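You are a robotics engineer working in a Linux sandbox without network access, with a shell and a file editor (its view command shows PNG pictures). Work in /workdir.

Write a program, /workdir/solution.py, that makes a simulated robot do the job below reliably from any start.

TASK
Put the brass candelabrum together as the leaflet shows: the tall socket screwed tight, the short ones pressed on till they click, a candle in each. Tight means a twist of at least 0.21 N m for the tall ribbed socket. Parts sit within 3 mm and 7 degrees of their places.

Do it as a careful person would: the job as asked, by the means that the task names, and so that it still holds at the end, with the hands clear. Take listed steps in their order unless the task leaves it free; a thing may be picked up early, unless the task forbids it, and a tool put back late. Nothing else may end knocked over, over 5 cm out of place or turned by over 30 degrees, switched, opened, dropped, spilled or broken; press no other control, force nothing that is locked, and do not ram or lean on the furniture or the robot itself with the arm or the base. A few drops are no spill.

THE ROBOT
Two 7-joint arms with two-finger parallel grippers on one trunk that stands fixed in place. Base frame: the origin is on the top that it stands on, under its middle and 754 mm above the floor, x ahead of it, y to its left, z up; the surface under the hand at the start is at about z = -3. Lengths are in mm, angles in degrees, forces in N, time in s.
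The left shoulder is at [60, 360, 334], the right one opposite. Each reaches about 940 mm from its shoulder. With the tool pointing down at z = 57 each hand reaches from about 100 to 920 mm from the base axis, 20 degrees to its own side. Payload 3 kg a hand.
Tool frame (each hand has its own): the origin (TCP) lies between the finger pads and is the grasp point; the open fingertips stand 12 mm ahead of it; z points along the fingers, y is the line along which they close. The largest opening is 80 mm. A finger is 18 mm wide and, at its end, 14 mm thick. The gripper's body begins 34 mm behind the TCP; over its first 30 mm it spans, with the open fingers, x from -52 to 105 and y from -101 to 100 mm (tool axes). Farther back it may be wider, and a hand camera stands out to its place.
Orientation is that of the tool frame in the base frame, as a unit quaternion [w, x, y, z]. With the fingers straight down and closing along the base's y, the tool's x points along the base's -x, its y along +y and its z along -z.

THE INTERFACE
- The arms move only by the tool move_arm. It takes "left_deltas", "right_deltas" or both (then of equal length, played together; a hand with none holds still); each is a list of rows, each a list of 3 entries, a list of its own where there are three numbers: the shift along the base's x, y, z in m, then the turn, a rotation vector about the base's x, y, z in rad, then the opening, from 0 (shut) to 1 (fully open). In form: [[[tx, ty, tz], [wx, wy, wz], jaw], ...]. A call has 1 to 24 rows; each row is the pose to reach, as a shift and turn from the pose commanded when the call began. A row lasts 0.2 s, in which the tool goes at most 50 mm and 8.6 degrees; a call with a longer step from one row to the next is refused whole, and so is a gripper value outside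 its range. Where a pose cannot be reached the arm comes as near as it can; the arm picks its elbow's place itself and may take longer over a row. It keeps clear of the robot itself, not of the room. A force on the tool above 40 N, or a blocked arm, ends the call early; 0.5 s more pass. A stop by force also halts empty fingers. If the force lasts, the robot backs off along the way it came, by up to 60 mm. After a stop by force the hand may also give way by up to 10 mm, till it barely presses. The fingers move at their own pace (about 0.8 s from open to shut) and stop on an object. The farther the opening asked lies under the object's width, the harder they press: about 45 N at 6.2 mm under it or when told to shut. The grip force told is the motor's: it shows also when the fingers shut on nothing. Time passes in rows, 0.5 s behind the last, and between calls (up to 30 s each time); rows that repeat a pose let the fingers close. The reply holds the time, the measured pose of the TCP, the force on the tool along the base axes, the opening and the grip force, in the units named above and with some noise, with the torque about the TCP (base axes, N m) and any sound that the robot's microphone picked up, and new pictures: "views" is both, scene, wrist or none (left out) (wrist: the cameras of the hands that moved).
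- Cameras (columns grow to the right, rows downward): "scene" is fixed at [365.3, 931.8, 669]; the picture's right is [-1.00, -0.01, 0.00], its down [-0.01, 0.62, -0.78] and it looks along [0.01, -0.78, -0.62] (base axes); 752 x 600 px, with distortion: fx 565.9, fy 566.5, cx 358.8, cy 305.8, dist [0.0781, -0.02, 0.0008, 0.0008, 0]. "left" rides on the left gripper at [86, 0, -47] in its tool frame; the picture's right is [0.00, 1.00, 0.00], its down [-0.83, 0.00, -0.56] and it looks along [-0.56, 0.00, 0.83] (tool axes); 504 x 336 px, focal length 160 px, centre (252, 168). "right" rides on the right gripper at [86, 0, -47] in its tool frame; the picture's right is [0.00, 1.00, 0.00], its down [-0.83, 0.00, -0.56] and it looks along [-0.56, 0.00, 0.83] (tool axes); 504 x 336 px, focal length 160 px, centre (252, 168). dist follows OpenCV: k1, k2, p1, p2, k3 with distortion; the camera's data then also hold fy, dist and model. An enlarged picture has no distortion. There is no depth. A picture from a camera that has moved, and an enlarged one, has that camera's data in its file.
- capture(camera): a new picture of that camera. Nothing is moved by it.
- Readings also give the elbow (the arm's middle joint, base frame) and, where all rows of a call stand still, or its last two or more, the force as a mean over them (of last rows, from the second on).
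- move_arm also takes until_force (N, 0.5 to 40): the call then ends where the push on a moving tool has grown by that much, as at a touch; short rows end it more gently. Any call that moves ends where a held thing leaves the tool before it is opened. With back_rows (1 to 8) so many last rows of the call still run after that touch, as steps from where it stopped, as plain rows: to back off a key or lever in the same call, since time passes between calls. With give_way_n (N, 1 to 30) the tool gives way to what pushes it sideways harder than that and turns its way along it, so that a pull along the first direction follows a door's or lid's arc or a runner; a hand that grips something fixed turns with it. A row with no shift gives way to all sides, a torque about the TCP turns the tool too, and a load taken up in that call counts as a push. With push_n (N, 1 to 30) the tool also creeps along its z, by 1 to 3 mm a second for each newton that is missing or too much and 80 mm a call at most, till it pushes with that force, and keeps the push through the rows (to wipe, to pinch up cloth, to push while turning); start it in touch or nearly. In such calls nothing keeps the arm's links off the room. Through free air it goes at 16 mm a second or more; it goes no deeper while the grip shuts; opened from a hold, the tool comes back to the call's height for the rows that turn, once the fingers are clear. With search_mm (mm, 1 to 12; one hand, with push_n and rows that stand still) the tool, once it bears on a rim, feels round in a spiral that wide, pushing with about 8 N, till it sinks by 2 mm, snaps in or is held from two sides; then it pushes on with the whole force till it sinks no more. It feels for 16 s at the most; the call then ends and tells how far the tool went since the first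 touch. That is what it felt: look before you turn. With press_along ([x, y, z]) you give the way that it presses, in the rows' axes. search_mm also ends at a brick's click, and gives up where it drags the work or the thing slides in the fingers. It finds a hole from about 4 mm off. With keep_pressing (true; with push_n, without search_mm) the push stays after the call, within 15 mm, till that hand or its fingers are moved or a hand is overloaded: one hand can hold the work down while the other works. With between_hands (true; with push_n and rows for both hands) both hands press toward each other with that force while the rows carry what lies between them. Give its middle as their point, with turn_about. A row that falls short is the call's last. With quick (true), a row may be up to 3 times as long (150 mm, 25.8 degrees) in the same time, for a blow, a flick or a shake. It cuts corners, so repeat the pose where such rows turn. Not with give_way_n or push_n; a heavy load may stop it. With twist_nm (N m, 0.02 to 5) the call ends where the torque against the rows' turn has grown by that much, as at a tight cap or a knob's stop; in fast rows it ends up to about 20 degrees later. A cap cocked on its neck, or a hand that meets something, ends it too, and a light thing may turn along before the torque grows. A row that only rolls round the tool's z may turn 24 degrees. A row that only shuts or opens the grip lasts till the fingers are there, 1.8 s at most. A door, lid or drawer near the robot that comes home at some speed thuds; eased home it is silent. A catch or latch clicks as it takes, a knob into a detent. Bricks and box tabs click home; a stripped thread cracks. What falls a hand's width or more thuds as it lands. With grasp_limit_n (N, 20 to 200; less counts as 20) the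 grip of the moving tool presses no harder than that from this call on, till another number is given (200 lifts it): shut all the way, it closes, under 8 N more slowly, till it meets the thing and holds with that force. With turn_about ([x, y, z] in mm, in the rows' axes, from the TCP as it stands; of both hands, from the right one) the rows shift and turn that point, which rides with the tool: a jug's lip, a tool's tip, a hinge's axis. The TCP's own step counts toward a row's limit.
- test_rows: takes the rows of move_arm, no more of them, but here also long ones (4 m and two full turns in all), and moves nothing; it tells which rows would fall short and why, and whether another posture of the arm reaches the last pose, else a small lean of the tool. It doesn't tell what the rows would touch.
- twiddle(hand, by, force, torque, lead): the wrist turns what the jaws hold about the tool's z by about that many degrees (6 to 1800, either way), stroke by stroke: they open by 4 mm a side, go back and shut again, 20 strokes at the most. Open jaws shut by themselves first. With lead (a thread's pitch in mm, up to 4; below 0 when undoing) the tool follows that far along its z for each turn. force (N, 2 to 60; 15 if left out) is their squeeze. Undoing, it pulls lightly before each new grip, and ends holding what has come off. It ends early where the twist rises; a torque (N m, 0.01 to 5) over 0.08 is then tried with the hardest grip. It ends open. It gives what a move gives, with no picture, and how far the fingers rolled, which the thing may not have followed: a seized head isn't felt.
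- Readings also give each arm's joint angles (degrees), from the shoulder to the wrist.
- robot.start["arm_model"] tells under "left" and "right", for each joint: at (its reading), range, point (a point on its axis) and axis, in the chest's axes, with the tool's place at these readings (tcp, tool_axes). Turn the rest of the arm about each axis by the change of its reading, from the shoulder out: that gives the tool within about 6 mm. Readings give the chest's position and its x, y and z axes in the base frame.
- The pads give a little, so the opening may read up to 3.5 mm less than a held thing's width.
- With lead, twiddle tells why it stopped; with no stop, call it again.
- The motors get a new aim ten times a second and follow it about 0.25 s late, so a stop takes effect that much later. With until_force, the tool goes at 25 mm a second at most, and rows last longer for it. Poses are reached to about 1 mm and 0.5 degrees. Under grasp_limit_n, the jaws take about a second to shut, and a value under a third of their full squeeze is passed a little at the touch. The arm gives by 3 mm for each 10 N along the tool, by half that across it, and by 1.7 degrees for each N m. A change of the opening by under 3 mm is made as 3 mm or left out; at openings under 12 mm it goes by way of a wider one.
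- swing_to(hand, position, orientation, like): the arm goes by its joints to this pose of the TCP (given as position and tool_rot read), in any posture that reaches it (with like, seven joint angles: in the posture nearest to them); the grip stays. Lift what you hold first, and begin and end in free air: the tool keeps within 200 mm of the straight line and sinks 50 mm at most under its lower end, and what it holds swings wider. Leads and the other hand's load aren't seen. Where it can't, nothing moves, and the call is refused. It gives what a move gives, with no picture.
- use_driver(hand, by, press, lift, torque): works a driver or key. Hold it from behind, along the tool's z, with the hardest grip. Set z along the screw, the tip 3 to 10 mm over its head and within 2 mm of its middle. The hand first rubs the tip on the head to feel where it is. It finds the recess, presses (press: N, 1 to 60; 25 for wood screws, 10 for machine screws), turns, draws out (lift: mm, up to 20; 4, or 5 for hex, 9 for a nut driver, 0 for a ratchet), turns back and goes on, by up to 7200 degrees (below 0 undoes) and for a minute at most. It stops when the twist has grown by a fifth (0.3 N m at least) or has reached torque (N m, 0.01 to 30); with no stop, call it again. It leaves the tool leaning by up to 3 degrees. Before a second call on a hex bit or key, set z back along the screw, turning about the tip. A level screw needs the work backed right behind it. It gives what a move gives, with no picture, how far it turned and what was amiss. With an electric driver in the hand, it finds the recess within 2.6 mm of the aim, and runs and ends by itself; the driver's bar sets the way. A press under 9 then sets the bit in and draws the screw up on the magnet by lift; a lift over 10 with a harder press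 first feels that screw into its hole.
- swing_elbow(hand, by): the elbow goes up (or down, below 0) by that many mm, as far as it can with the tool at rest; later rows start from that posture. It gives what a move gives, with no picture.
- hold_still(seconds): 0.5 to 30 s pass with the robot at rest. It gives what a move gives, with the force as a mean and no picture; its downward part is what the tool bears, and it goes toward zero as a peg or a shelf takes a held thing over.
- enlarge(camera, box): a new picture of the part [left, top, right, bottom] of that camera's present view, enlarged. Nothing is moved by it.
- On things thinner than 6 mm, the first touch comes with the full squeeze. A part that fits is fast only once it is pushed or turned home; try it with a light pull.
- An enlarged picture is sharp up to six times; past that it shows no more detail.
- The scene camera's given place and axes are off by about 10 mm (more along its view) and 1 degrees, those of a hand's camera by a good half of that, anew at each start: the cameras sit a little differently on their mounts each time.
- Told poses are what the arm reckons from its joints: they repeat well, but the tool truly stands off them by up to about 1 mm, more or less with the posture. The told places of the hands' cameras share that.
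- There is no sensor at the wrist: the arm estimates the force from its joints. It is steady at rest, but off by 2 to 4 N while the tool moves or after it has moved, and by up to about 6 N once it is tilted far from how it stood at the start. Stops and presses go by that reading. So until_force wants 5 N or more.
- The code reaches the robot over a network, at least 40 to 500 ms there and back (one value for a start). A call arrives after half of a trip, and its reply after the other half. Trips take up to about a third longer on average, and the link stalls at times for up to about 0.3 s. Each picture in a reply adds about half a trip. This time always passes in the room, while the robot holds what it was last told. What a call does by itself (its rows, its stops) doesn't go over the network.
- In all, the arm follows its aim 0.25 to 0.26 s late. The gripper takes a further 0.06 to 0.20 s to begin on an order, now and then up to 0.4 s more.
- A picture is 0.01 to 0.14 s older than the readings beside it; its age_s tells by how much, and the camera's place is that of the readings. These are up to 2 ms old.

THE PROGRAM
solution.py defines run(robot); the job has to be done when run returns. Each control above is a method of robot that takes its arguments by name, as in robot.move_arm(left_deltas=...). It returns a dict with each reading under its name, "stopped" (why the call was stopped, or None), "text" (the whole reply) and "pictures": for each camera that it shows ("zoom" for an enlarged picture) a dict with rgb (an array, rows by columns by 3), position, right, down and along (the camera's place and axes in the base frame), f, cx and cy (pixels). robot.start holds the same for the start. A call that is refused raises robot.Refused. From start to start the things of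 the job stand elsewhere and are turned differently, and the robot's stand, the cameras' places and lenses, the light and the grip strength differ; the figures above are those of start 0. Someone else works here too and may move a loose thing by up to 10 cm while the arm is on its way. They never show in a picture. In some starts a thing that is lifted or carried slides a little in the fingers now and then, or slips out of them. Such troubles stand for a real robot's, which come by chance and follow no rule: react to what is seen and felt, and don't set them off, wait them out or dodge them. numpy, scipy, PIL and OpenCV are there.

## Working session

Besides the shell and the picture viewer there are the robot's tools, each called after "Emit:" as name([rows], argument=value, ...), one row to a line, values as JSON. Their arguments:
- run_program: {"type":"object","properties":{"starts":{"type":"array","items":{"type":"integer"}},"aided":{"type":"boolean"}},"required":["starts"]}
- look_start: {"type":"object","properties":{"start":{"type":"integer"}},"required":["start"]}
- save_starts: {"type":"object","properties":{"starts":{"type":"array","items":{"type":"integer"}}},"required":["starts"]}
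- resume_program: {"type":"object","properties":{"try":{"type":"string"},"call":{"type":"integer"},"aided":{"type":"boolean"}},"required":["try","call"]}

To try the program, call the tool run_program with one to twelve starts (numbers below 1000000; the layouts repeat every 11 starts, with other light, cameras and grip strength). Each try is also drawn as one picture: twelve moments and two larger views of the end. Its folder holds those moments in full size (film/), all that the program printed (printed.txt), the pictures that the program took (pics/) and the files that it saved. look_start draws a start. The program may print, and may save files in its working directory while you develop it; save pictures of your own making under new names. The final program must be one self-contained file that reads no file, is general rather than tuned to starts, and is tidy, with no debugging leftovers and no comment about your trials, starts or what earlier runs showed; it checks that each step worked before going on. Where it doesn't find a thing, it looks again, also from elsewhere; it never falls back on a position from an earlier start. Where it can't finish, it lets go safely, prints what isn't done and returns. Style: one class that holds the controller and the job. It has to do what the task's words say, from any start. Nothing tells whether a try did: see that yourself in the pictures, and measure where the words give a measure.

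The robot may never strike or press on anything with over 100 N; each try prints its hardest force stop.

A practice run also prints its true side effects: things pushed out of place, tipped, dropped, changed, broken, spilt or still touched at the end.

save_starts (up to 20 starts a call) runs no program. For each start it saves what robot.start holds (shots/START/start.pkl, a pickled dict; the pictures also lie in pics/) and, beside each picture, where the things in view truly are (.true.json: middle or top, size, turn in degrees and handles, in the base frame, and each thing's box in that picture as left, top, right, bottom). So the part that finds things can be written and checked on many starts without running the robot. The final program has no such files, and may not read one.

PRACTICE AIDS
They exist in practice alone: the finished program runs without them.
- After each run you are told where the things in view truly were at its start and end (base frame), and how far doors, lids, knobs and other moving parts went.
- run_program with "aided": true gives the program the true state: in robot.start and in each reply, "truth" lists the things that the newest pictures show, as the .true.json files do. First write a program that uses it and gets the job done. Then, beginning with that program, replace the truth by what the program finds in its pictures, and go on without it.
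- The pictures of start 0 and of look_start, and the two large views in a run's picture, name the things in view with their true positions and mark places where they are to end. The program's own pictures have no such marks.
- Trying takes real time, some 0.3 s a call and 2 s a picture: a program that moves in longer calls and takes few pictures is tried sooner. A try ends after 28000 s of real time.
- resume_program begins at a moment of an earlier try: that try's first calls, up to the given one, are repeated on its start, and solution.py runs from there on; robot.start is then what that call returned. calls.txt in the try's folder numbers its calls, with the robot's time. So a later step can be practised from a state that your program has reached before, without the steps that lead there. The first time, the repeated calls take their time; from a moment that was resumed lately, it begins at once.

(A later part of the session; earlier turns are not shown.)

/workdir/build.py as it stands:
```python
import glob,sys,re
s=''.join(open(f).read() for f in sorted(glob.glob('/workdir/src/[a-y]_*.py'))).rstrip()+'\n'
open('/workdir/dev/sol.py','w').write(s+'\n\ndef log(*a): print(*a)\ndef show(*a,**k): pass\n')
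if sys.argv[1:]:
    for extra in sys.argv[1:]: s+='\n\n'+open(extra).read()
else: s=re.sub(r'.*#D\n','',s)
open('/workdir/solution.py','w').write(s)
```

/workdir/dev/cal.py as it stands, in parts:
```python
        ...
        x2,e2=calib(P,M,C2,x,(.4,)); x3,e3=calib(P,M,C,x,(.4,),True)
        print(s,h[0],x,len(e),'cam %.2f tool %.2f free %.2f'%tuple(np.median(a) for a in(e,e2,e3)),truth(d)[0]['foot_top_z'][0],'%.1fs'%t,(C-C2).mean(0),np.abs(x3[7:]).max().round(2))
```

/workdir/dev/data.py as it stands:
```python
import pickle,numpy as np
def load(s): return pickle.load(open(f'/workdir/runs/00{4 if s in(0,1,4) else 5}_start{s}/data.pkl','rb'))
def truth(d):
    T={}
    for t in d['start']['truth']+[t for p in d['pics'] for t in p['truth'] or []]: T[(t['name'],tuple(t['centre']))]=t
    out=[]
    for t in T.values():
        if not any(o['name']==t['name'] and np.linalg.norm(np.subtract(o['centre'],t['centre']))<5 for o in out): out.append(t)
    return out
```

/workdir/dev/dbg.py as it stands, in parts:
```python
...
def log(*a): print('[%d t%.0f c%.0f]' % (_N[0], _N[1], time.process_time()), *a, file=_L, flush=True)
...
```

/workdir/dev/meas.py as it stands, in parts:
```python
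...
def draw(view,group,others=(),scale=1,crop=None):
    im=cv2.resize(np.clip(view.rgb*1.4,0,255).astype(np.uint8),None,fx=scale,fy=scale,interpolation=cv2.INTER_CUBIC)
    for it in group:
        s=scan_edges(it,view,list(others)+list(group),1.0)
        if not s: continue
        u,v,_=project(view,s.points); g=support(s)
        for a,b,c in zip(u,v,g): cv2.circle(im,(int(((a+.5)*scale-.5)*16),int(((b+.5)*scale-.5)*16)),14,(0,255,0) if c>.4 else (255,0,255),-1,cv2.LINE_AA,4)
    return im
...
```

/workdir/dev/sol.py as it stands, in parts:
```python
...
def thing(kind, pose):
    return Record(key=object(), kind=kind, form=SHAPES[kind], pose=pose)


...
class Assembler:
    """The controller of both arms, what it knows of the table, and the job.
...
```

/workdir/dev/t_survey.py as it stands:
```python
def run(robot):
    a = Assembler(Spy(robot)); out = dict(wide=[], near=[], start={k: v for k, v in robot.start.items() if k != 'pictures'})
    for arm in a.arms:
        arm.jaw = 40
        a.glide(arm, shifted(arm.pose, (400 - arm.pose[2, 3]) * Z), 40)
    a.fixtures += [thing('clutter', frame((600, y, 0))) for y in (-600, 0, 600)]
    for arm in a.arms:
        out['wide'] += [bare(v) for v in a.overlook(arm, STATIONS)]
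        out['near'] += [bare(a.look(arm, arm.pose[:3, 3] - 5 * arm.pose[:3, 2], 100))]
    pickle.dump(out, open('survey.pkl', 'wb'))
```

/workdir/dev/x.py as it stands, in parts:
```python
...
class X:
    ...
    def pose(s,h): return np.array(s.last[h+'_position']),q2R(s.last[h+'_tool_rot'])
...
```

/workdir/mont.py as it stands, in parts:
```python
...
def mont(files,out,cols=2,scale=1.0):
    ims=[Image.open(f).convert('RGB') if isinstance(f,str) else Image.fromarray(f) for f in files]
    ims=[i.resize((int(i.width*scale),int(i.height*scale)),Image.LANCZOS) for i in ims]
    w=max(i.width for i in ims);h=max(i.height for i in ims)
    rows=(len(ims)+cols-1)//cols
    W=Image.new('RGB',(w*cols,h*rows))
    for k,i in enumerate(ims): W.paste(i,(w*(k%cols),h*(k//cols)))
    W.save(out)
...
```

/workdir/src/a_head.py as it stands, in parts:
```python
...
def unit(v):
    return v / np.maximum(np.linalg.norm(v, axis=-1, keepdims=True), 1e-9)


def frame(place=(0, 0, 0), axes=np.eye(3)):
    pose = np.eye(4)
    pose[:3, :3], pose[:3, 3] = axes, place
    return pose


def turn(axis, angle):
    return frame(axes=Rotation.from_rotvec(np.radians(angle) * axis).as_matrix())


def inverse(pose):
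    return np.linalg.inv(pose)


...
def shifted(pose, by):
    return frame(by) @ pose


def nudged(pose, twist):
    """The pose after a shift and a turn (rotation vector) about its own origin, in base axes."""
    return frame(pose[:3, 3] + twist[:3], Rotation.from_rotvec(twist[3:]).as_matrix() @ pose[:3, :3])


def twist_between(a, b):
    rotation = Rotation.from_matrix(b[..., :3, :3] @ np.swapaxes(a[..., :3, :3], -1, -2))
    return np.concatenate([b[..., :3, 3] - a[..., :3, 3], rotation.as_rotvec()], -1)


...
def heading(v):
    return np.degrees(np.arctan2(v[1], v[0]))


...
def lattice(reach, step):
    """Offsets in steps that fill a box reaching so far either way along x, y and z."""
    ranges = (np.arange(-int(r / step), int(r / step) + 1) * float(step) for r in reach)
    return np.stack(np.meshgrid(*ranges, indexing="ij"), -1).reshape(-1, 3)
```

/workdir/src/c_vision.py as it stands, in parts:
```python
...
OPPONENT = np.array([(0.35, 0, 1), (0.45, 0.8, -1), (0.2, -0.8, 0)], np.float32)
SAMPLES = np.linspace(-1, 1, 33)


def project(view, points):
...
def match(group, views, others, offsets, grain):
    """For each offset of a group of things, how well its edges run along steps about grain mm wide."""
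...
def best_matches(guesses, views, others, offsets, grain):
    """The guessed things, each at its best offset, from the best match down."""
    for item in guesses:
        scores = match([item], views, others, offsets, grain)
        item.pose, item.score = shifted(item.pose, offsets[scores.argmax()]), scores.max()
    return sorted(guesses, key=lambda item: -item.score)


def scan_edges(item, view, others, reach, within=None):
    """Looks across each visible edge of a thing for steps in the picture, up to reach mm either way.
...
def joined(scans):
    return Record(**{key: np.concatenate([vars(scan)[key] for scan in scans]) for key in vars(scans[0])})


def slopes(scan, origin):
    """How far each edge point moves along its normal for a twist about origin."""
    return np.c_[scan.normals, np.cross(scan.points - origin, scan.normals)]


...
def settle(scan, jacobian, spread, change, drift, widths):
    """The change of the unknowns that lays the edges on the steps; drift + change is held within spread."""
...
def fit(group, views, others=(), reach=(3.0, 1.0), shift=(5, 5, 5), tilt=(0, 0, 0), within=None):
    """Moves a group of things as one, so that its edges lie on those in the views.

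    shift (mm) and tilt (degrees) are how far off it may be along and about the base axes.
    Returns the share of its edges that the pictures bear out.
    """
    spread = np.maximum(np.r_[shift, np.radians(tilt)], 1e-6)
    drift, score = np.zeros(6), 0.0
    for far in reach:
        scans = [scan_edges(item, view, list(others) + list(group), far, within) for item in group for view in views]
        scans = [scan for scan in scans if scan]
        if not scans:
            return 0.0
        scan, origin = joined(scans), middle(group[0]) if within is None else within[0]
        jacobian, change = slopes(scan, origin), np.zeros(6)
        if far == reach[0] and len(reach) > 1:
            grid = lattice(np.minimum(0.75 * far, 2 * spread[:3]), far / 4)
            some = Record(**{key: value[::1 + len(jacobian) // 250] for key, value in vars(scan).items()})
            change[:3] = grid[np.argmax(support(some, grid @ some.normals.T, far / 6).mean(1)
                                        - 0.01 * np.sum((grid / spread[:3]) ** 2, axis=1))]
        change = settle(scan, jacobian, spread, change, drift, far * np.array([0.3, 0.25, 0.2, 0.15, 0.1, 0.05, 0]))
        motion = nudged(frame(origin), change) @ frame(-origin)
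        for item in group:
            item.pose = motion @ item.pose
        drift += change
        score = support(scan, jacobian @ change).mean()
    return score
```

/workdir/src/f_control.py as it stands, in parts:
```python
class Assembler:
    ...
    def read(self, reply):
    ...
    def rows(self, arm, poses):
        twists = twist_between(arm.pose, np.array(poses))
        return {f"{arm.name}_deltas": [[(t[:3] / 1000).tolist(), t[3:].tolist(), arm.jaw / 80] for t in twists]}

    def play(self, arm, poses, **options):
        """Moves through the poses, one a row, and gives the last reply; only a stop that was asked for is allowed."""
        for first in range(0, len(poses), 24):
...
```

```bash
cd /workdir && cut -c1-200 runs/010_start0/log.txt; head -c 600 runs/010_start0/calls.txt; python3 -c "
import pickle,mont
d=pickle.load(open('runs/010_start0/survey.pkl','rb'))
mont.mont([v.rgb for v in d['wide']+d['near']],'v/a.png',3,0.4)"
```

```text
[1 t1 c0]   . move_ar l 3  [619.3, 304.6, 400.4] F [0.6, -0.6, -1.0] T [-0.01, 0.18, 0.08] o 40.0 0.1 [  5   0   1 108   0  72   6] 
[2 t3 c0]   . move_ar r 3  [598.7, -272.7, 400.6] F [2.4, 1.0, -0.2] T [-0.05, 0.35, -0.11] o 40.0 0.2 [  4  -3   5 112   0  71   9] 
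[4 t6 c0]   . move_ar r 13  [429.7, -660.4, 419.6] F [1.7, 2.9, -2.5] T [-0.27, 0.22, 0.03] o 40.0 0.0 [-19 -16 -18 122  -5  73   5] 
[6 t11 c0]   . move_ar l 23  [420.4, 300.2, 350.4] F [0.1, 0.9, 0.5] T [-0.15, 0.07, 0.0] o 40.0 0.0 [  24  -35  -13  148   -8   66 -154] 
[14 t18 c1]   . move_ar l 22  [430.3, 379.6, 350.3] F [-0.4, -0.2, -0.5] T [-0.14, 0.11, -0.06] o 40.0 0.0 [ -3 -10   3 125  -5  98  -9] 
[22 t21 c1]   . move_ar l 10  [329.8, 119.5, 349.5] F [0.5, 0.3, 0.4] T [-0.06, 0.19, 0.03] o 40.0 0.0 [  6 -36  24 147  32  75  60] 
[30 t24 c1]   . swing_e l 0 {'by': 200} [330.0, 120.0, 349.4] F [-0.3, 0.1, -0.2] T [-0.09, 0.09, 0.05] o 40.0 0.0 [ 16 -34  16 147  27  73  64] {'left hand out of reach, approached as far as the arm 
[32 t28 c1]   . move_ar l 17  [429.5, 659.9, 420.2] F [0.9, -0.1, -0.7] T [-0.05, 0.09, 0.0] o 40.0 0.0 [-14 -16 -23 122  -6  74   6] 
[33 t28 c1]   . test {'right hand would fall short': 'row 13, 14 (row 13: joint 2, 7 at its end (1 is at the shoulder); short by 4.0 mm and 32.0 degrees; another posture of the arm reaches the last po
[34 t28 c1]   . test {'right hand would fall short': 'row 13, 14 (row 13: joint 2, 7 at its end (1 is at the shoulder); short by 4.0 mm and 32.0 degrees; another posture of the arm reaches the last po
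[35 t28 c1]   . test {'right hand would fall short': 'row 13, 14 (row 13: joint 2, 7 at its end (1 is at the shoulder); short by 4.0 mm and 32.0 degrees; another posture of the arm reaches the last po
[36 t28 c1]   . test {'right hand would fall short': 'row 13, 14, 15 (row 13: joint 2, 7 at its end (1 is at the shoulder); short by 4.0 mm and 43.0 degrees; another posture of the arm reaches the las
[37 t28 c1]   . test {'right hand would fall short': 'row 13, 14, 15 (row 13: joint 2, 7 at its end (1 is at the shoulder); short by 4.0 mm and 43.0 degrees; another posture of the arm reaches the las
[39 t32 c1]   . move_ar r 11  [429.9, -380.0, 349.8] F [-0.8, -0.7, -0.8] T [0.07, 0.09, -0.21] o 40.0 0.1 [  0 -10   0 125  -6  98  -9] 
[47 t36 c1]   . move_ar r 10  [330.2, -119.5, 349.6] F [-0.5, 2.1, -1.1] T [-0.11, -0.04, -0.1] o 40.0 0.0 [  9 -34  21 146  30  74  61] 
1 1.2 s move_arm
2 2.6 s move_arm
3 2.7 s test_rows
4 6.0 s move_arm
5 6.2 s test_rows
6 11.4 s move_arm
7 11.5 s enlarge
8 11.7 s enlarge
9 11.8 s enlarge
10 12.0 s enlarge
11 12.2 s enlarge
12 12.3 s enlarge
13 12.6 s test_rows
14 17.7 s move_arm
15 17.8 s enlarge
16 17.9 s enlarge
17 18.1 s enlarge
18 18.3 s enlarge
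19 18.4 s enlarge
20 18.6 s enlarge
21 18.8 s test_rows
22 21.4 s move_arm
23 21.5 s enlarge
24 21.7 s enlarge
25 21.9 s enlarge
26 22.1 s enlarge
27 22.2 s enlarge
28 22.4 s enlarge
29 22.6 s enlarge
30 23.8 s swing_elbow
31 23.9 s test_rows
32 28.3 s move_arm
33 28.5 s test_ro
```

View /workdir/v/a.png

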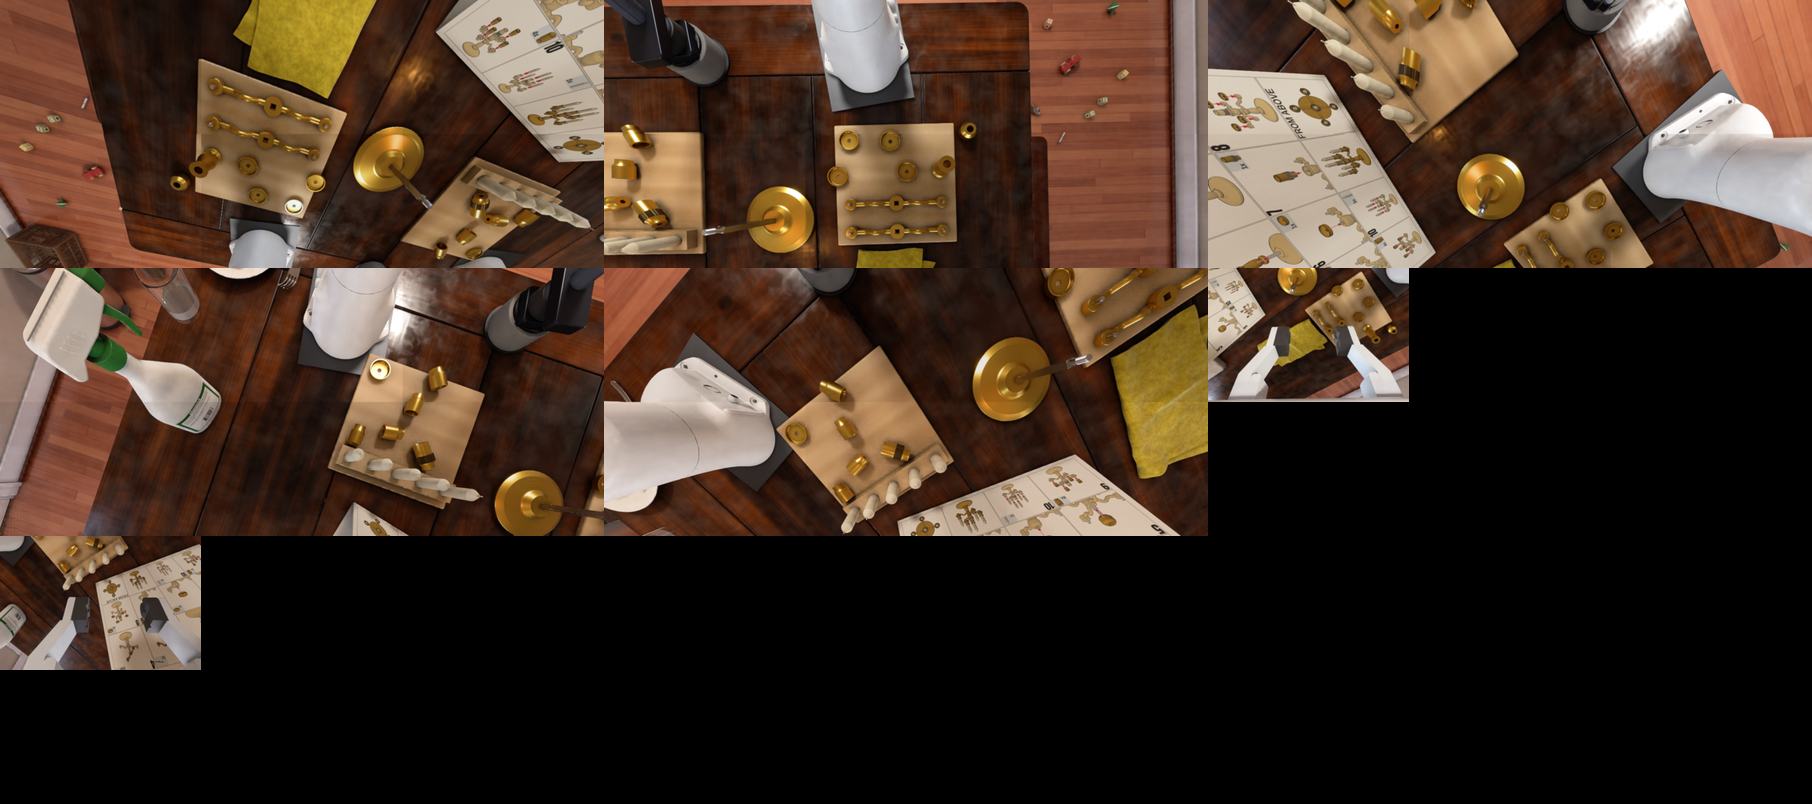

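```bash
cd /workdir && python3 - <<'E'
p='src/f_control.py'; s=open(p).read()
s=s.replace('''        twists = twist_between(arm.pose, np.array(poses))
''','''        twists = twist_between(arm.pose, np.array(poses))
        for before, rotation in zip(twists[:, 3:], twists[1:, 3:]):
            if before @ rotation < -4:  # past half a turn: go on the same way round
                rotation -= 2 * np.pi * unit(rotation)
''')
open(p,'w').write(s)
E
python3 build.py dev/dbg.py dev/t_survey.py
```

```text
(no output)
```

Emit:
run_program(starts=[0,1,2,3,4,5,6,7,8,9,10], aided=true)

```text
start 0: the program ran to its end; ended at 47 s after 58 calls; force stops 0; side effects: none; picture: runs/011_start0/film.png
truly, at the start (base frame, mm): candelabrum foot middle [377.0, 104.0, 84.0], turned -19.0 degrees; tall column middle [331.0, 477.0, 42.0], turned -99.0 degrees; brass ball middle [259.0, 553.0, 12.0], turned -135.0 degrees; curved arm middle [449.0, 358.0, 21.0], turned -99.0 degrees; curved arm middle [388.0, 367.0, 21.0], turned -99.0 degrees; drip pan middle [232.0, 289.0, 11.0], turned 140.0 degrees; short candle middle [381.0, -103.0, 57.0], turned -100.0 degrees; drip pan middle [323.0, 403.0, 11.0], turned -89.0 degrees; short candle middle [372.0, -155.0, 57.0], turned -100.0 degrees; drip pan middle [250.0, 378.0, 11.0], turned -99.0 degrees; short candle middle [363.0, -206.0, 57.0], turned -100.0 degrees; drip pan middle [306.0, 250.0, 11.0], turned -82.0 degrees; short candle middle [354.0, -257.0, 57.0], turned -100.0 degrees; drip pan middle [147.0, -272.0, 11.0], turned -179.0 degrees; short candle middle [345.0, -308.0, 57.0], turned -100.0 degrees; tall ribbed socket middle [316.0, -152.0, 23.0], turned -151.0 degrees
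truly, at the end (base frame, mm): candelabrum foot middle [377.0, 104.0, 84.0], turned -19.0 degrees; tall column middle [331.0, 477.0, 42.0], turned -99.0 degrees; brass ball middle [259.0, 553.0, 12.0], turned -135.0 degrees; curved arm middle [449.0, 358.0, 21.0], turned -99.0 degrees; curved arm middle [388.0, 367.0, 21.0], turned -99.0 degrees; drip pan middle [232.0, 289.0, 11.0], turned 140.0 degrees; short candle middle [381.0, -103.0, 57.0], turned -100.0 degrees; drip pan middle [323.0, 403.0, 11.0], turned -89.0 degrees; short candle middle [372.0, -155.0, 57.0], turned -100.0 degrees; drip pan middle [250.0, 378.0, 11.0], turned -99.0 degrees; short candle middle [363.0, -206.0, 57.0], turned -100.0 degrees; drip pan middle [306.0, 250.0, 11.0], turned -82.0 degrees; short candle middle [354.0, -257.0, 57.0], turned -100.0 degrees; drip pan middle [147.0, -272.0, 11.0], turned -179.0 degrees; short candle middle [345.0, -308.0, 57.0], turned -100.0 degrees; tall ribbed socket middle [316.0, -152.0, 23.0], turned -151.0 degrees

start 1: the program ran to its end; ended at 43 s after 58 calls; force stops 0; side effects: none; picture: runs/011_start1/film.png
truly, at the start (base frame, mm): candelabrum foot middle [217.0, 102.0, 83.0], turned -35.0 degrees; tall column middle [321.0, 506.0, 40.0], turned -99.0 degrees; brass ball middle [221.0, 529.0, 20.0], turned -105.0 degrees; curved arm middle [439.0, 387.0, 20.0], turned -99.0 degrees; curved arm middle [378.0, 396.0, 20.0], turned -99.0 degrees; drip pan middle [315.0, 432.0, 10.0], turned -99.0 degrees; short candle middle [371.0, -75.0, 55.0], turned -98.0 degrees; drip pan middle [303.0, 358.0, 10.0], turned -99.0 degrees; short candle middle [364.0, -126.0, 55.0], turned -98.0 degrees; drip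 pan middle [199.0, 437.0, 8.0], turned -33.0 degrees; short candle middle [357.0, -178.0, 55.0], turned -98.0 degrees; drip pan middle [202.0, 342.0, 10.0], turned 159.0 degrees; short candle middle [350.0, -229.0, 55.0], turned -98.0 degrees; drip pan middle [175.0, -181.0, 10.0], turned -61.0 degrees; short candle middle [343.0, -281.0, 55.0], turned -98.0 degrees; tall ribbed socket middle [424.0, -234.0, 11.0], turned -1.0 degrees
truly, at the end (base frame, mm): candelabrum foot middle [217.0, 102.0, 83.0], turned -35.0 degrees; tall column middle [321.0, 506.0, 40.0], turned -99.0 degrees; brass ball middle [221.0, 529.0, 20.0], turned -105.0 degrees; curved arm middle [439.0, 387.0, 20.0], turned -99.0 degrees; curved arm middle [378.0, 396.0, 20.0], turned -99.0 degrees; drip pan middle [315.0, 432.0, 10.0], turned -99.0 degrees; short candle middle [371.0, -75.0, 55.0], turned -98.0 degrees; drip pan middle [303.0, 358.0, 10.0], turned -99.0 degrees; short candle middle [364.0, -126.0, 55.0], turned -98.0 degrees; drip pan middle [199.0, 437.0, 8.0], turned -33.0 degrees; short candle middle [357.0, -178.0, 55.0], turned -98.0 degrees; drip pan middle [202.0, 342.0, 10.0], turned 159.0 degrees; short candle middle [350.0, -229.0, 55.0], turned -98.0 degrees; drip pan middle [175.0, -181.0, 10.0], turned -61.0 degrees; short candle middle [343.0, -281.0, 55.0], turned -98.0 degrees; tall ribbed socket middle [424.0, -234.0, 11.0], turned -1.0 degrees

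start 2: the program ran to its end; ended at 47 s after 59 calls; force stops 0; side effects: none; picture: runs/011_start2/film.png
truly, at the start (base frame, mm): candelabrum foot middle [234.0, 93.0, 83.0], turned 156.0 degrees; tall column middle [319.0, 476.0, 41.0], turned -95.0 degrees; brass ball middle [226.0, 554.0, 13.0], turned 176.0 degrees; curved arm middle [445.0, 365.0, 20.0], turned -95.0 degrees; curved arm middle [384.0, 370.0, 20.0], turned -95.0 degrees; drip pan middle [213.0, 322.0, 10.0], turned -122.0 degrees; short candle middle [401.0, -99.0, 56.0], turned -95.0 degrees; drip pan middle [312.0, 326.0, 10.0], turned -95.0 degrees; short candle middle [397.0, -151.0, 56.0], turned -95.0 degrees; drip pan middle [240.0, 463.0, 10.0], turned 169.0 degrees; short candle middle [392.0, -202.0, 56.0], turned -95.0 degrees; drip pan middle [286.0, 237.0, 8.0], turned -147.0 degrees; short candle middle [388.0, -254.0, 56.0], turned -95.0 degrees; drip pan middle [201.0, -150.0, 10.0], turned 73.0 degrees; short candle middle [383.0, -306.0, 56.0], turned -95.0 degrees; tall ribbed socket middle [337.0, -113.0, 22.0], turned -173.0 degrees
truly, at the end (base frame, mm): candelabrum foot middle [234.0, 93.0, 83.0], turned 156.0 degrees; tall column middle [319.0, 476.0, 41.0], turned -95.0 degrees; brass ball middle [226.0, 554.0, 13.0], turned 176.0 degrees; curved arm middle [445.0, 365.0, 20.0], turned -95.0 degrees; curved arm middle [384.0, 370.0, 20.0], turned -95.0 degrees; drip pan middle [213.0, 322.0, 10.0], turned -122.0 degrees; short candle middle [401.0, -99.0, 56.0], turned -95.0 degrees; drip pan middle [312.0, 326.0, 10.0], turned -95.0 degrees; short candle middle [397.0, -151.0, 56.0], turned -95.0 degrees; drip pan middle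 [240.0, 463.0, 10.0], turned 169.0 degrees; short candle middle [392.0, -202.0, 56.0], turned -95.0 degrees; drip pan middle [286.0, 237.0, 8.0], turned -147.0 degrees; short candle middle [388.0, -254.0, 56.0], turned -95.0 degrees; drip pan middle [201.0, -150.0, 10.0], turned 73.0 degrees; short candle middle [383.0, -306.0, 56.0], turned -95.0 degrees; tall ribbed socket middle [337.0, -113.0, 22.0], turned -173.0 degrees

start 3: the program ran to its end; ended at 55 s after 60 calls; force stops 0; side effects: none; picture: runs/011_start3/film.png
truly, at the start (base frame, mm): candelabrum foot middle [296.0, 114.0, 80.0], turned -159.0 degrees; tall column middle [262.0, 520.0, 37.0], turned 156.0 degrees; brass ball middle [151.0, 545.0, 7.0], turned -168.0 degrees; curved arm middle [419.0, 389.0, 17.0], turned -91.0 degrees; curved arm middle [357.0, 390.0, 17.0], turned -91.0 degrees; drip pan middle [290.0, 416.0, 7.0], turned -91.0 degrees; short candle middle [409.0, -76.0, 52.0], turned -91.0 degrees; drip pan middle [289.0, 341.0, 7.0], turned -91.0 degrees; short candle middle [409.0, -128.0, 52.0], turned -91.0 degrees; drip pan middle [208.0, 406.0, 7.0], turned -90.0 degrees; short candle middle [408.0, -180.0, 52.0], turned -91.0 degrees; drip pan middle [270.0, 259.0, 7.0], turned -5.0 degrees; short candle middle [407.0, -232.0, 52.0], turned -91.0 degrees; drip pan middle [185.0, -103.0, 7.0], turned 39.0 degrees; short candle middle [407.0, -284.0, 52.0], turned -91.0 degrees; tall ribbed socket middle [345.0, -65.0, 19.0], turned 104.0 degrees
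truly, at the end (base frame, mm): candelabrum foot middle [296.0, 114.0, 80.0], turned -159.0 degrees; tall column middle [262.0, 520.0, 37.0], turned 156.0 degrees; brass ball middle [151.0, 545.0, 7.0], turned -168.0 degrees; curved arm middle [419.0, 389.0, 17.0], turned -91.0 degrees; curved arm middle [357.0, 390.0, 17.0], turned -91.0 degrees; drip pan middle [290.0, 416.0, 7.0], turned -91.0 degrees; short candle middle [409.0, -76.0, 52.0], turned -91.0 degrees; drip pan middle [289.0, 341.0, 7.0], turned -91.0 degrees; short candle middle [409.0, -128.0, 52.0], turned -91.0 degrees; drip pan middle [208.0, 406.0, 7.0], turned -90.0 degrees; short candle middle [408.0, -180.0, 52.0], turned -91.0 degrees; drip pan middle [270.0, 259.0, 7.0], turned -5.0 degrees; short candle middle [407.0, -232.0, 52.0], turned -91.0 degrees; drip pan middle [185.0, -103.0, 7.0], turned 39.0 degrees; short candle middle [407.0, -284.0, 52.0], turned -91.0 degrees; tall ribbed socket middle [345.0, -65.0, 19.0], turned 104.0 degrees

start 4: the program ran to its end; ended at 47 s after 59 calls; force stops 0; side effects: none; picture: runs/011_start4/film.png
truly, at the start (base frame, mm): candelabrum foot middle [239.0, 5.0, 81.0], turned -3.0 degrees; tall column middle [217.0, 455.0, 28.0], turned 132.0 degrees; brass ball middle [206.0, 398.0, 18.0], turned -90.0 degrees; curved arm middle [412.0, 299.0, 18.0], turned -90.0 degrees; curved arm middle [350.0, 299.0, 18.0], turned -90.0 degrees; drip pan middle [281.0, 323.0, 8.0], turned -90.0 degrees; short candle middle [433.0, -164.0, 53.0], turned -90.0 degrees; drip pan middle [280.0, 207.0, 8.0], turned 74.0 degrees; short candle middle [433.0, -216.0, 53.0], turned -90.0 degrees; drip pan middle [163.0,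 330.0, 5.0], turned 140.0 degrees; short candle middle [433.0, -268.0, 53.0], turned -90.0 degrees; drip pan middle [209.0, 226.0, 8.0], turned 60.0 degrees; short candle middle [433.0, -320.0, 53.0], turned -90.0 degrees; drip pan middle [128.0, -272.0, -2.0], turned -15.0 degrees; short candle middle [433.0, -372.0, 53.0], turned -90.0 degrees; tall ribbed socket middle [372.0, -146.0, 20.0], turned 145.0 degrees
truly, at the end (base frame, mm): candelabrum foot middle [239.0, 5.0, 81.0], turned -3.0 degrees; tall column middle [217.0, 455.0, 28.0], turned 132.0 degrees; brass ball middle [206.0, 398.0, 18.0], turned -90.0 degrees; curved arm middle [412.0, 299.0, 18.0], turned -90.0 degrees; curved arm middle [350.0, 299.0, 18.0], turned -90.0 degrees; drip pan middle [281.0, 323.0, 8.0], turned -90.0 degrees; short candle middle [433.0, -164.0, 53.0], turned -90.0 degrees; drip pan middle [280.0, 207.0, 8.0], turned 74.0 degrees; short candle middle [433.0, -216.0, 53.0], turned -90.0 degrees; drip pan middle [163.0, 330.0, 5.0], turned 140.0 degrees; short candle middle [433.0, -268.0, 53.0], turned -90.0 degrees; drip pan middle [209.0, 226.0, 8.0], turned 60.0 degrees; short candle middle [433.0, -320.0, 53.0], turned -90.0 degrees; drip pan middle [128.0, -272.0, -2.0], turned -15.0 degrees; short candle middle [433.0, -372.0, 53.0], turned -90.0 degrees; tall ribbed socket middle [372.0, -146.0, 20.0], turned 145.0 degrees

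start 5: the program ran to its end; ended at 55 s after 59 calls; force stops 0; side effects: none; picture: runs/011_start5/film.png
truly, at the start (base frame, mm): candelabrum foot middle [365.0, 78.0, 85.0], turned 157.0 degrees; tall column middle [241.0, 575.0, 32.0], turned 125.0 degrees; brass ball middle [328.0, 565.0, 15.0], turned -15.0 degrees; curved arm middle [477.0, 358.0, 22.0], turned -102.0 degrees; curved arm middle [398.0, 304.0, 22.0], turned 80.0 degrees; drip pan middle [428.0, 506.0, 12.0], turned -110.0 degrees; short candle middle [374.0, -86.0, 57.0], turned -102.0 degrees; drip pan middle [339.0, 337.0, 12.0], turned -102.0 degrees; short candle middle [363.0, -137.0, 57.0], turned -102.0 degrees; drip pan middle [269.0, 440.0, 12.0], turned 44.0 degrees; short candle middle [352.0, -188.0, 57.0], turned -102.0 degrees; drip pan middle [263.0, 359.0, 12.0], turned 39.0 degrees; short candle middle [342.0, -239.0, 57.0], turned -102.0 degrees; drip pan middle [95.0, -85.0, 2.0], turned 19.0 degrees; short candle middle [331.0, -289.0, 57.0], turned -102.0 degrees; tall ribbed socket middle [248.0, -84.0, 24.0], turned 166.0 degrees
truly, at the end (base frame, mm): candelabrum foot middle [365.0, 78.0, 85.0], turned 157.0 degrees; tall column middle [241.0, 575.0, 32.0], turned 125.0 degrees; brass ball middle [328.0, 565.0, 15.0], turned -15.0 degrees; curved arm middle [477.0, 358.0, 22.0], turned -102.0 degrees; curved arm middle [398.0, 304.0, 22.0], turned 80.0 degrees; drip pan middle [428.0, 506.0, 12.0], turned -110.0 degrees; short candle middle [374.0, -86.0, 57.0], turned -102.0 degrees; drip pan middle [339.0, 337.0, 12.0], turned -102.0 degrees; short candle middle [363.0, -137.0, 57.0], turned -102.0 degrees; drip pan middle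 [269.0, 440.0, 12.0], turned 44.0 degrees; short candle middle [352.0, -188.0, 57.0], turned -102.0 degrees; drip pan middle [263.0, 359.0, 12.0], turned 39.0 degrees; short candle middle [342.0, -239.0, 57.0], turned -102.0 degrees; drip pan middle [95.0, -85.0, 2.0], turned 19.0 degrees; short candle middle [331.0, -289.0, 57.0], turned -102.0 degrees; tall ribbed socket middle [248.0, -84.0, 24.0], turned 166.0 degrees

start 6: the program ran to its end; ended at 45 s after 58 calls; force stops 0; side effects: none; picture: runs/011_start6/film.png
truly, at the start (base frame, mm): candelabrum foot middle [230.0, 119.0, 83.0], turned -118.0 degrees; brass ball middle [261.0, 482.0, 20.0], turned -38.0 degrees; curved arm middle [397.0, 392.0, 20.0], turned -89.0 degrees; curved arm middle [335.0, 391.0, 20.0], turned -89.0 degrees; drip pan middle [267.0, 415.0, 10.0], turned -89.0 degrees; short candle middle [397.0, -74.0, 55.0], turned -89.0 degrees; drip pan middle [267.0, 340.0, 10.0], turned -89.0 degrees; short candle middle [398.0, -126.0, 55.0], turned -89.0 degrees; drip pan middle [197.0, 379.0, 10.0], turned -89.0 degrees; short candle middle [399.0, -178.0, 55.0], turned -89.0 degrees; drip pan middle [174.0, 292.0, 10.0], turned -154.0 degrees; short candle middle [399.0, -230.0, 55.0], turned -89.0 degrees; drip pan middle [207.0, -91.0, 10.0], turned -89.0 degrees; short candle middle [400.0, -282.0, 55.0], turned -89.0 degrees; tall ribbed socket middle [268.0, -110.0, 22.0], turned 121.0 degrees; short socket middle [330.0, -142.0, 20.0], turned -125.0 degrees
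truly, at the end (base frame, mm): candelabrum foot middle [230.0, 119.0, 83.0], turned -118.0 degrees; brass ball middle [261.0, 482.0, 20.0], turned -38.0 degrees; curved arm middle [397.0, 392.0, 20.0], turned -89.0 degrees; curved arm middle [335.0, 391.0, 20.0], turned -89.0 degrees; drip pan middle [267.0, 415.0, 10.0], turned -89.0 degrees; short candle middle [397.0, -74.0, 55.0], turned -89.0 degrees; drip pan middle [267.0, 340.0, 10.0], turned -89.0 degrees; short candle middle [398.0, -126.0, 55.0], turned -89.0 degrees; drip pan middle [197.0, 379.0, 10.0], turned -89.0 degrees; short candle middle [399.0, -178.0, 55.0], turned -89.0 degrees; drip pan middle [174.0, 292.0, 10.0], turned -154.0 degrees; short candle middle [399.0, -230.0, 55.0], turned -89.0 degrees; drip pan middle [207.0, -91.0, 10.0], turned -89.0 degrees; short candle middle [400.0, -282.0, 55.0], turned -89.0 degrees; tall ribbed socket middle [268.0, -110.0, 22.0], turned 121.0 degrees; short socket middle [330.0, -142.0, 20.0], turned -125.0 degrees

start 7: the program ran to its end; ended at 59 s after 59 calls; force stops 0; side effects: none; picture: runs/011_start7/film.png
truly, at the start (base frame, mm): candelabrum foot middle [250.0, 138.0, 81.0], turned 114.0 degrees; tall column middle [206.0, 523.0, 39.0], turned -27.0 degrees; curved arm middle [380.0, 407.0, 18.0], turned -91.0 degrees; curved arm middle [314.0, 365.0, 18.0], turned -97.0 degrees; drip pan middle [250.0, 433.0, 8.0], turned -91.0 degrees; short candle middle [371.0, -59.0, 54.0], turned -91.0 degrees; drip pan middle [224.0, 364.0, 8.0], turned 86.0 degrees; short candle middle [370.0, -111.0, 54.0], turned -91.0 degrees; short candle middle [370.0, -163.0, 54.0], turned -91.0 degrees; drip pan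 middle [169.0, 296.0, 8.0], turned 149.0 degrees; short candle middle [369.0, -215.0, 54.0], turned -91.0 degrees; drip pan middle [129.0, -135.0, 6.0], turned -19.0 degrees; short candle middle [369.0, -267.0, 54.0], turned -91.0 degrees; tall ribbed socket middle [317.0, -82.0, 20.0], turned -106.0 degrees; short socket middle [275.0, -153.0, 24.0], turned -91.0 degrees; short socket middle [312.0, -231.0, 19.0], turned 99.0 degrees
truly, at the end (base frame, mm): candelabrum foot middle [250.0, 138.0, 81.0], turned 114.0 degrees; tall column middle [206.0, 523.0, 39.0], turned -27.0 degrees; curved arm middle [380.0, 407.0, 18.0], turned -91.0 degrees; curved arm middle [314.0, 365.0, 18.0], turned -97.0 degrees; drip pan middle [250.0, 433.0, 8.0], turned -91.0 degrees; short candle middle [371.0, -59.0, 54.0], turned -91.0 degrees; drip pan middle [224.0, 364.0, 8.0], turned 86.0 degrees; short candle middle [370.0, -111.0, 54.0], turned -91.0 degrees; drip pan middle [158.0, 426.0, 8.0], turned -176.0 degrees; short candle middle [370.0, -163.0, 54.0], turned -91.0 degrees; drip pan middle [169.0, 296.0, 8.0], turned 149.0 degrees; short candle middle [369.0, -215.0, 54.0], turned -91.0 degrees; drip pan middle [129.0, -135.0, 6.0], turned -19.0 degrees; short candle middle [369.0, -267.0, 54.0], turned -91.0 degrees; tall ribbed socket middle [317.0, -82.0, 20.0], turned -106.0 degrees; short socket middle [275.0, -153.0, 24.0], turned -91.0 degrees

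start 8: the program ran to its end; ended at 51 s after 57 calls; force stops 0; side effects: none; picture: runs/011_start8/film.png
truly, at the start (base frame, mm): candelabrum foot middle [263.0, 109.0, 86.0], turned -109.0 degrees; tall column middle [262.0, 530.0, 44.0], turned 55.0 degrees; brass ball middle [202.0, 529.0, 24.0], turned -2.0 degrees; curved arm middle [422.0, 411.0, 24.0], turned -96.0 degrees; curved arm middle [360.0, 417.0, 24.0], turned -96.0 degrees; drip pan middle [295.0, 449.0, 13.0], turned -96.0 degrees; short candle middle [371.0, -52.0, 59.0], turned -96.0 degrees; drip pan middle [288.0, 374.0, 13.0], turned -96.0 degrees; short candle middle [366.0, -104.0, 59.0], turned -96.0 degrees; drip pan middle [189.0, 433.0, 13.0], turned -10.0 degrees; short candle middle [360.0, -156.0, 59.0], turned -96.0 degrees; drip pan middle [226.0, 291.0, 12.0], turned -50.0 degrees; short candle middle [355.0, -207.0, 59.0], turned -96.0 degrees; short candle middle [350.0, -259.0, 59.0], turned -96.0 degrees; tall ribbed socket middle [253.0, -68.0, 25.0], turned 89.0 degrees; short socket middle [310.0, -72.0, 24.0], turned -148.0 degrees
truly, at the end (base frame, mm): candelabrum foot middle [263.0, 109.0, 86.0], turned -109.0 degrees; tall column middle [262.0, 530.0, 44.0], turned 55.0 degrees; brass ball middle [202.0, 529.0, 24.0], turned -2.0 degrees; curved arm middle [422.0, 411.0, 24.0], turned -96.0 degrees; curved arm middle [360.0, 417.0, 24.0], turned -96.0 degrees; drip pan middle [295.0, 449.0, 13.0], turned -96.0 degrees; short candle middle [371.0, -52.0, 59.0], turned -96.0 degrees; drip pan middle [288.0, 374.0, 13.0], turned -96.0 degrees; short candle middle [366.0, -104.0, 59.0], turned -96.0 degrees; drip pan middle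 [189.0, 433.0, 13.0], turned -10.0 degrees; short candle middle [360.0, -156.0, 59.0], turned -96.0 degrees; drip pan middle [226.0, 291.0, 12.0], turned -50.0 degrees; short candle middle [355.0, -207.0, 59.0], turned -96.0 degrees; drip pan middle [73.0, -168.0, 3.0], turned 120.0 degrees; short candle middle [350.0, -259.0, 59.0], turned -96.0 degrees; tall ribbed socket middle [253.0, -68.0, 25.0], turned 89.0 degrees

start 9: the program ran to its end; ended at 66 s after 58 calls; force stops 0; side effects: none; picture: runs/011_start9/film.png
truly, at the start (base frame, mm): candelabrum foot middle [379.0, 152.0, 85.0], turned 178.0 degrees; tall column middle [311.0, 516.0, 42.0], turned -103.0 degrees; brass ball middle [188.0, 529.0, 16.0], turned 119.0 degrees; curved arm middle [435.0, 418.0, 22.0], turned -95.0 degrees; curved arm middle [373.0, 424.0, 22.0], turned -95.0 degrees; drip pan middle [314.0, 444.0, 12.0], turned -160.0 degrees; short candle middle [386.0, -46.0, 57.0], turned -95.0 degrees; drip pan middle [315.0, 371.0, 12.0], turned 78.0 degrees; short candle middle [381.0, -98.0, 57.0], turned -95.0 degrees; drip pan middle [219.0, 443.0, 12.0], turned 26.0 degrees; short candle middle [377.0, -149.0, 57.0], turned -95.0 degrees; drip pan middle [236.0, 333.0, 12.0], turned 142.0 degrees; short candle middle [372.0, -201.0, 57.0], turned -95.0 degrees; drip pan middle [254.0, -139.0, 12.0], turned -123.0 degrees; short candle middle [367.0, -253.0, 57.0], turned -95.0 degrees; tall ribbed socket middle [266.0, -9.0, 24.0], turned -154.0 degrees
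truly, at the end (base frame, mm): candelabrum foot middle [379.0, 152.0, 85.0], turned 178.0 degrees; tall column middle [311.0, 516.0, 42.0], turned -103.0 degrees; brass ball middle [188.0, 529.0, 16.0], turned 119.0 degrees; curved arm middle [435.0, 418.0, 22.0], turned -95.0 degrees; curved arm middle [373.0, 424.0, 22.0], turned -95.0 degrees; drip pan middle [314.0, 444.0, 12.0], turned -160.0 degrees; short candle middle [386.0, -46.0, 57.0], turned -95.0 degrees; drip pan middle [315.0, 371.0, 12.0], turned 78.0 degrees; short candle middle [381.0, -98.0, 57.0], turned -95.0 degrees; drip pan middle [219.0, 443.0, 12.0], turned 26.0 degrees; short candle middle [377.0, -149.0, 57.0], turned -95.0 degrees; drip pan middle [236.0, 333.0, 12.0], turned 142.0 degrees; short candle middle [372.0, -201.0, 57.0], turned -95.0 degrees; drip pan middle [254.0, -139.0, 12.0], turned -123.0 degrees; short candle middle [367.0, -253.0, 57.0], turned -95.0 degrees; tall ribbed socket middle [266.0, -9.0, 24.0], turned -154.0 degrees

start 10: the program ran to its end; ended at 50 s after 60 calls; force stops 0; side effects: none; picture: runs/011_start10/film.png
truly, at the start (base frame, mm): candelabrum foot middle [261.0, 119.0, 86.0], turned 51.0 degrees; tall column middle [250.0, 626.0, 15.0], turned -28.0 degrees; brass ball middle [265.0, 515.0, 23.0], turned -104.0 degrees; curved arm middle [440.0, 369.0, 23.0], turned -104.0 degrees; curved arm middle [380.0, 384.0, 23.0], turned -104.0 degrees; drip pan middle [320.0, 424.0, 13.0], turned -104.0 degrees; short candle middle [323.0, -82.0, 58.0], turned -104.0 degrees; drip pan middle [308.0, 338.0, 13.0], turned -171.0 degrees; short candle middle [310.0, -133.0, 58.0], turned -104.0 degrees; drip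 pan middle [243.0, 451.0, 13.0], turned 39.0 degrees; short candle middle [298.0, -183.0, 58.0], turned -104.0 degrees; drip pan middle [193.0, 362.0, 13.0], turned 15.0 degrees; short candle middle [285.0, -234.0, 58.0], turned -104.0 degrees; drip pan middle [97.0, -66.0, 13.0], turned -85.0 degrees; short candle middle [273.0, -284.0, 58.0], turned -104.0 degrees; tall ribbed socket middle [272.0, -86.0, 25.0], turned -85.0 degrees
truly, at the end (base frame, mm): candelabrum foot middle [261.0, 119.0, 86.0], turned 51.0 degrees; brass ball middle [265.0, 515.0, 23.0], turned -104.0 degrees; curved arm middle [440.0, 369.0, 23.0], turned -104.0 degrees; curved arm middle [380.0, 384.0, 23.0], turned -104.0 degrees; drip pan middle [320.0, 424.0, 13.0], turned -104.0 degrees; short candle middle [323.0, -82.0, 58.0], turned -104.0 degrees; drip pan middle [308.0, 338.0, 13.0], turned -171.0 degrees; short candle middle [310.0, -133.0, 58.0], turned -104.0 degrees; drip pan middle [243.0, 451.0, 13.0], turned 39.0 degrees; short candle middle [298.0, -183.0, 58.0], turned -104.0 degrees; drip pan middle [193.0, 362.0, 13.0], turned 15.0 degrees; short candle middle [285.0, -234.0, 58.0], turned -104.0 degrees; drip pan middle [97.0, -66.0, 13.0], turned -85.0 degrees; short candle middle [273.0, -284.0, 58.0], turned -104.0 degrees; tall ribbed socket middle [272.0, -86.0, 25.0], turned -85.0 degrees; short socket middle [173.0, -250.0, 23.0], turned 7.0 degrees
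```

```bash
cd /workdir && cat >> src/c_vision.py <<'E'
def align(wide, near, things, reach):
    """Adjusts the cameras' mounts, the wide views and the standing things till all edges lie on the pictures'.

    near holds one view for each hand, which shows the edges of its fingers.
    """
    names = [view.arm.name for view in near]
    spread = [(4, 4, 4, 1, 1, 1)] * len(near) + [(0.3, 0.3, 0.3, 0.06, 0.06, 0.06)] * len(wide)
    spread = np.ravel(np.array(spread + [(8, 8, 5, 0.1, 0.1, 3)] * len(things)) * np.repeat((1, np.pi / 180), 3))
    drift = np.zeros_like(spread)
    for far in reach:
        scans, rows = [], []
        for v, view in enumerate(near + wide):
            for t, item in enumerate(view.marks if v < len(near) else things, len(near + wide)):
                scan = scan_edges(item, view, things, far / 4 if v < len(near) else far)
                if scan:
                    row = np.zeros((len(scan.points), len(spread) // 6, 6))
                    camera = -(slopes(scan, view.pose[:3, 3]).reshape(-1, 2, 3) @ view.pose[:3, :3]).reshape(-1, 6)
                    row[:, names.index(view.arm.name)] = camera
                    if v >= len(near):
                        row[:, v], row[:, t] = camera, slopes(scan, item.pose[:3, 3])
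                    scans.append(scan)
                    rows.append(row.reshape(len(row), -1))
        change = settle(joined(scans), np.vstack(rows), spread, 0 * drift, drift, far * NARROWING)
        drift += change
        twists = change.reshape(-1, 6)
        for view, twist in zip(near, twists):
            view.arm.mount = view.arm.mount @ nudged(np.eye(4), twist)
            view.pose = view.told @ view.arm.mount
        for view, twist in zip(wide, twists[len(near):]):
            view.pose = view.pose @ nudged(np.eye(4), twist + twists[names.index(view.arm.name)])
        for item, twist in zip(things, twists[len(near + wide):]):
            item.pose = nudged(item.pose, twist)


E
python3 - <<'E'
p='/workdir/src/c_vision.py'; s=open(p).read()
s=s.replace("far * np.array([0.3, 0.25, 0.2, 0.15, 0.1, 0.05, 0]))","far * NARROWING)").replace("SAMPLES = np.linspace(-1, 1, 33)\n","SAMPLES = np.linspace(-1, 1, 33)\nNARROWING = np.linspace(0.3, 0, 7)\n")
open(p,'w').write(s)
E
cat > src/h_survey.py <<'E'
    def find_furniture(self, wide, near):
        """Finds the cameras' true mounts, the trays, the foot, the rack and the leaflet."""
        for view in near:
            view.marks, view.blinds = [thing("finger edges", finger.pose) for finger in view.blinds], []
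            offsets = lattice((24, 24, 24), 2)
            best = offsets[match(view.marks, [view], (), offsets, 1.5).argmax()]
            view.arm.mount = inverse(view.told) @ shifted(view.told, -best)
            log("coarse mount", view.arm.mount[:3, 3])  #D
        for view in wide + near:
            view.pose = view.told @ view.arm.mount

        def best(kind, places, yaws, reach, grain):
            guesses = [thing(kind, place @ turn(Z, yaw)) for place in places for yaw in yaws]
            return best_matches(guesses, wide, (), lattice(reach, grain), grain)[0]

        trays = [best("tray", [frame((310, y, -4))], range(-45, 45, 4), (150, 200, 0), 8) for y in (350, -200)]
        self.foot = best("foot", [frame((300, 70, -4))], [0], (200, 250, 0), 5)
        align(wide, near, trays + [self.foot], (14, 9, 5))
        log("coarse", [(t.score, t.pose[:3, 3], heading(t.pose[:3, 0])) for t in trays + [self.foot]])  #D
        align(wide, near, trays + [self.foot], (3, 2))
        self.level = np.mean([item.pose[2, 3] for item in trays + [self.foot]])
        sides = [tray.pose @ turn(Z, yaw) @ frame((0, 105, 10)) for tray in trays for yaw in (0, 90, 180, 270)]
        rack = best("full rack", sides, (-6, -3, 0, 3, 6), (40, 40, 0), 3)
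        leaflet = best("leaflet", [frame((520, 20, self.level))], range(-40, 41, 3), (150, 150, 0), 8)
        for item in (rack, leaflet):
            fit([item], wide, (), (10, 5, 2), (8, 8, 1), (0, 0, 3))
        self.trays, self.rack, self.leaflet = trays, rack, leaflet

E
cat > dev/off.py <<'E'
import sys,time; sys.path.insert(0,'/workdir/dev'); sys.path.insert(0,'/workdir')
from meas import *
import data
class Fake:
    def __init__(s,start): s.start=start
def setup(s,pre='011'):
    d=pickle.load(open(f'/workdir/runs/{pre}_start{s}/survey.pkl','rb')); a=Assembler(Fake(d['start']))
    for v in d['wide']+d['near']:
        v.arm=a.arms[v.hand=='right']; v.fields={}; v.blinds=[thing(*b) for b in v.blinds]; v.pose=v.told
    return a,d['wide'],d['near'],data.truth(data.load(s%11))
E
cat > dev/t1.py <<'E'
from off import *
for s in map(int,sys.argv[1:]):
    a,W,N,T=setup(s); t=time.time(); a.find_furniture(W,N)
    f=[x for x in T if 'foot' in x['name']][0]
    print(s,'%.1fs'%(time.time()-t),'foot err',a.foot.pose[:3,3]-np.r_[f['centre'][:2],f['foot_top_z'][0]],'z',np.array([x.pose[2,3] for x in a.trays])-f['foot_top_z'][0],*[twist_between(np.eye(4),x.mount)*np.repeat((1,57.3),3) for x in a.arms])
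    print('   ',np.array([fit([x],W,reach=(1,),shift=(0,0,0)) for x in a.trays+[a.foot,a.rack,a.leaflet]]+[fit(v.marks,[v],reach=(1,),shift=(0,0,0)) for v in N]))
G=a.trays+[a.foot,a.rack,a.leaflet]
mont.mont([draw(v,G) for v in (W[0],W[2],W[3],W[4])]+[draw(v,v.marks,scale=2) for v in N],'/workdir/v/a.png',2,0.65)
E
python3 build.py && cd dev && python3 t1.py 8
```

```text
coarse mount [-1.42 -1.91  1.53]
coarse mount [-2.82 -0.56  1.93]
coarse [(np.float64(0.5607166455758539), array([317.24, 419.48,  -3.29]), np.float64(-5.851371375549613)), (np.float64(0.7246535177624155), array([ 259.93, -146.16,   -1.92]), np.float64(-5.8657186846102665)), (np.float64(0.47027091928911957), array([262.2 , 108.76,   1.09]), np.float64(-17.169055116779546))]
8 5.1s foot err [-0.65 -0.46  2.05] z [-1.91 -1.06] [-1.89 -1.35  2.41  0.63  0.12 -0.03] [-1.81 -0.47  1.04  0.16 -0.18  0.37]
    [0.6  0.62 0.69 0.5  0.67 0.76 0.77]
```

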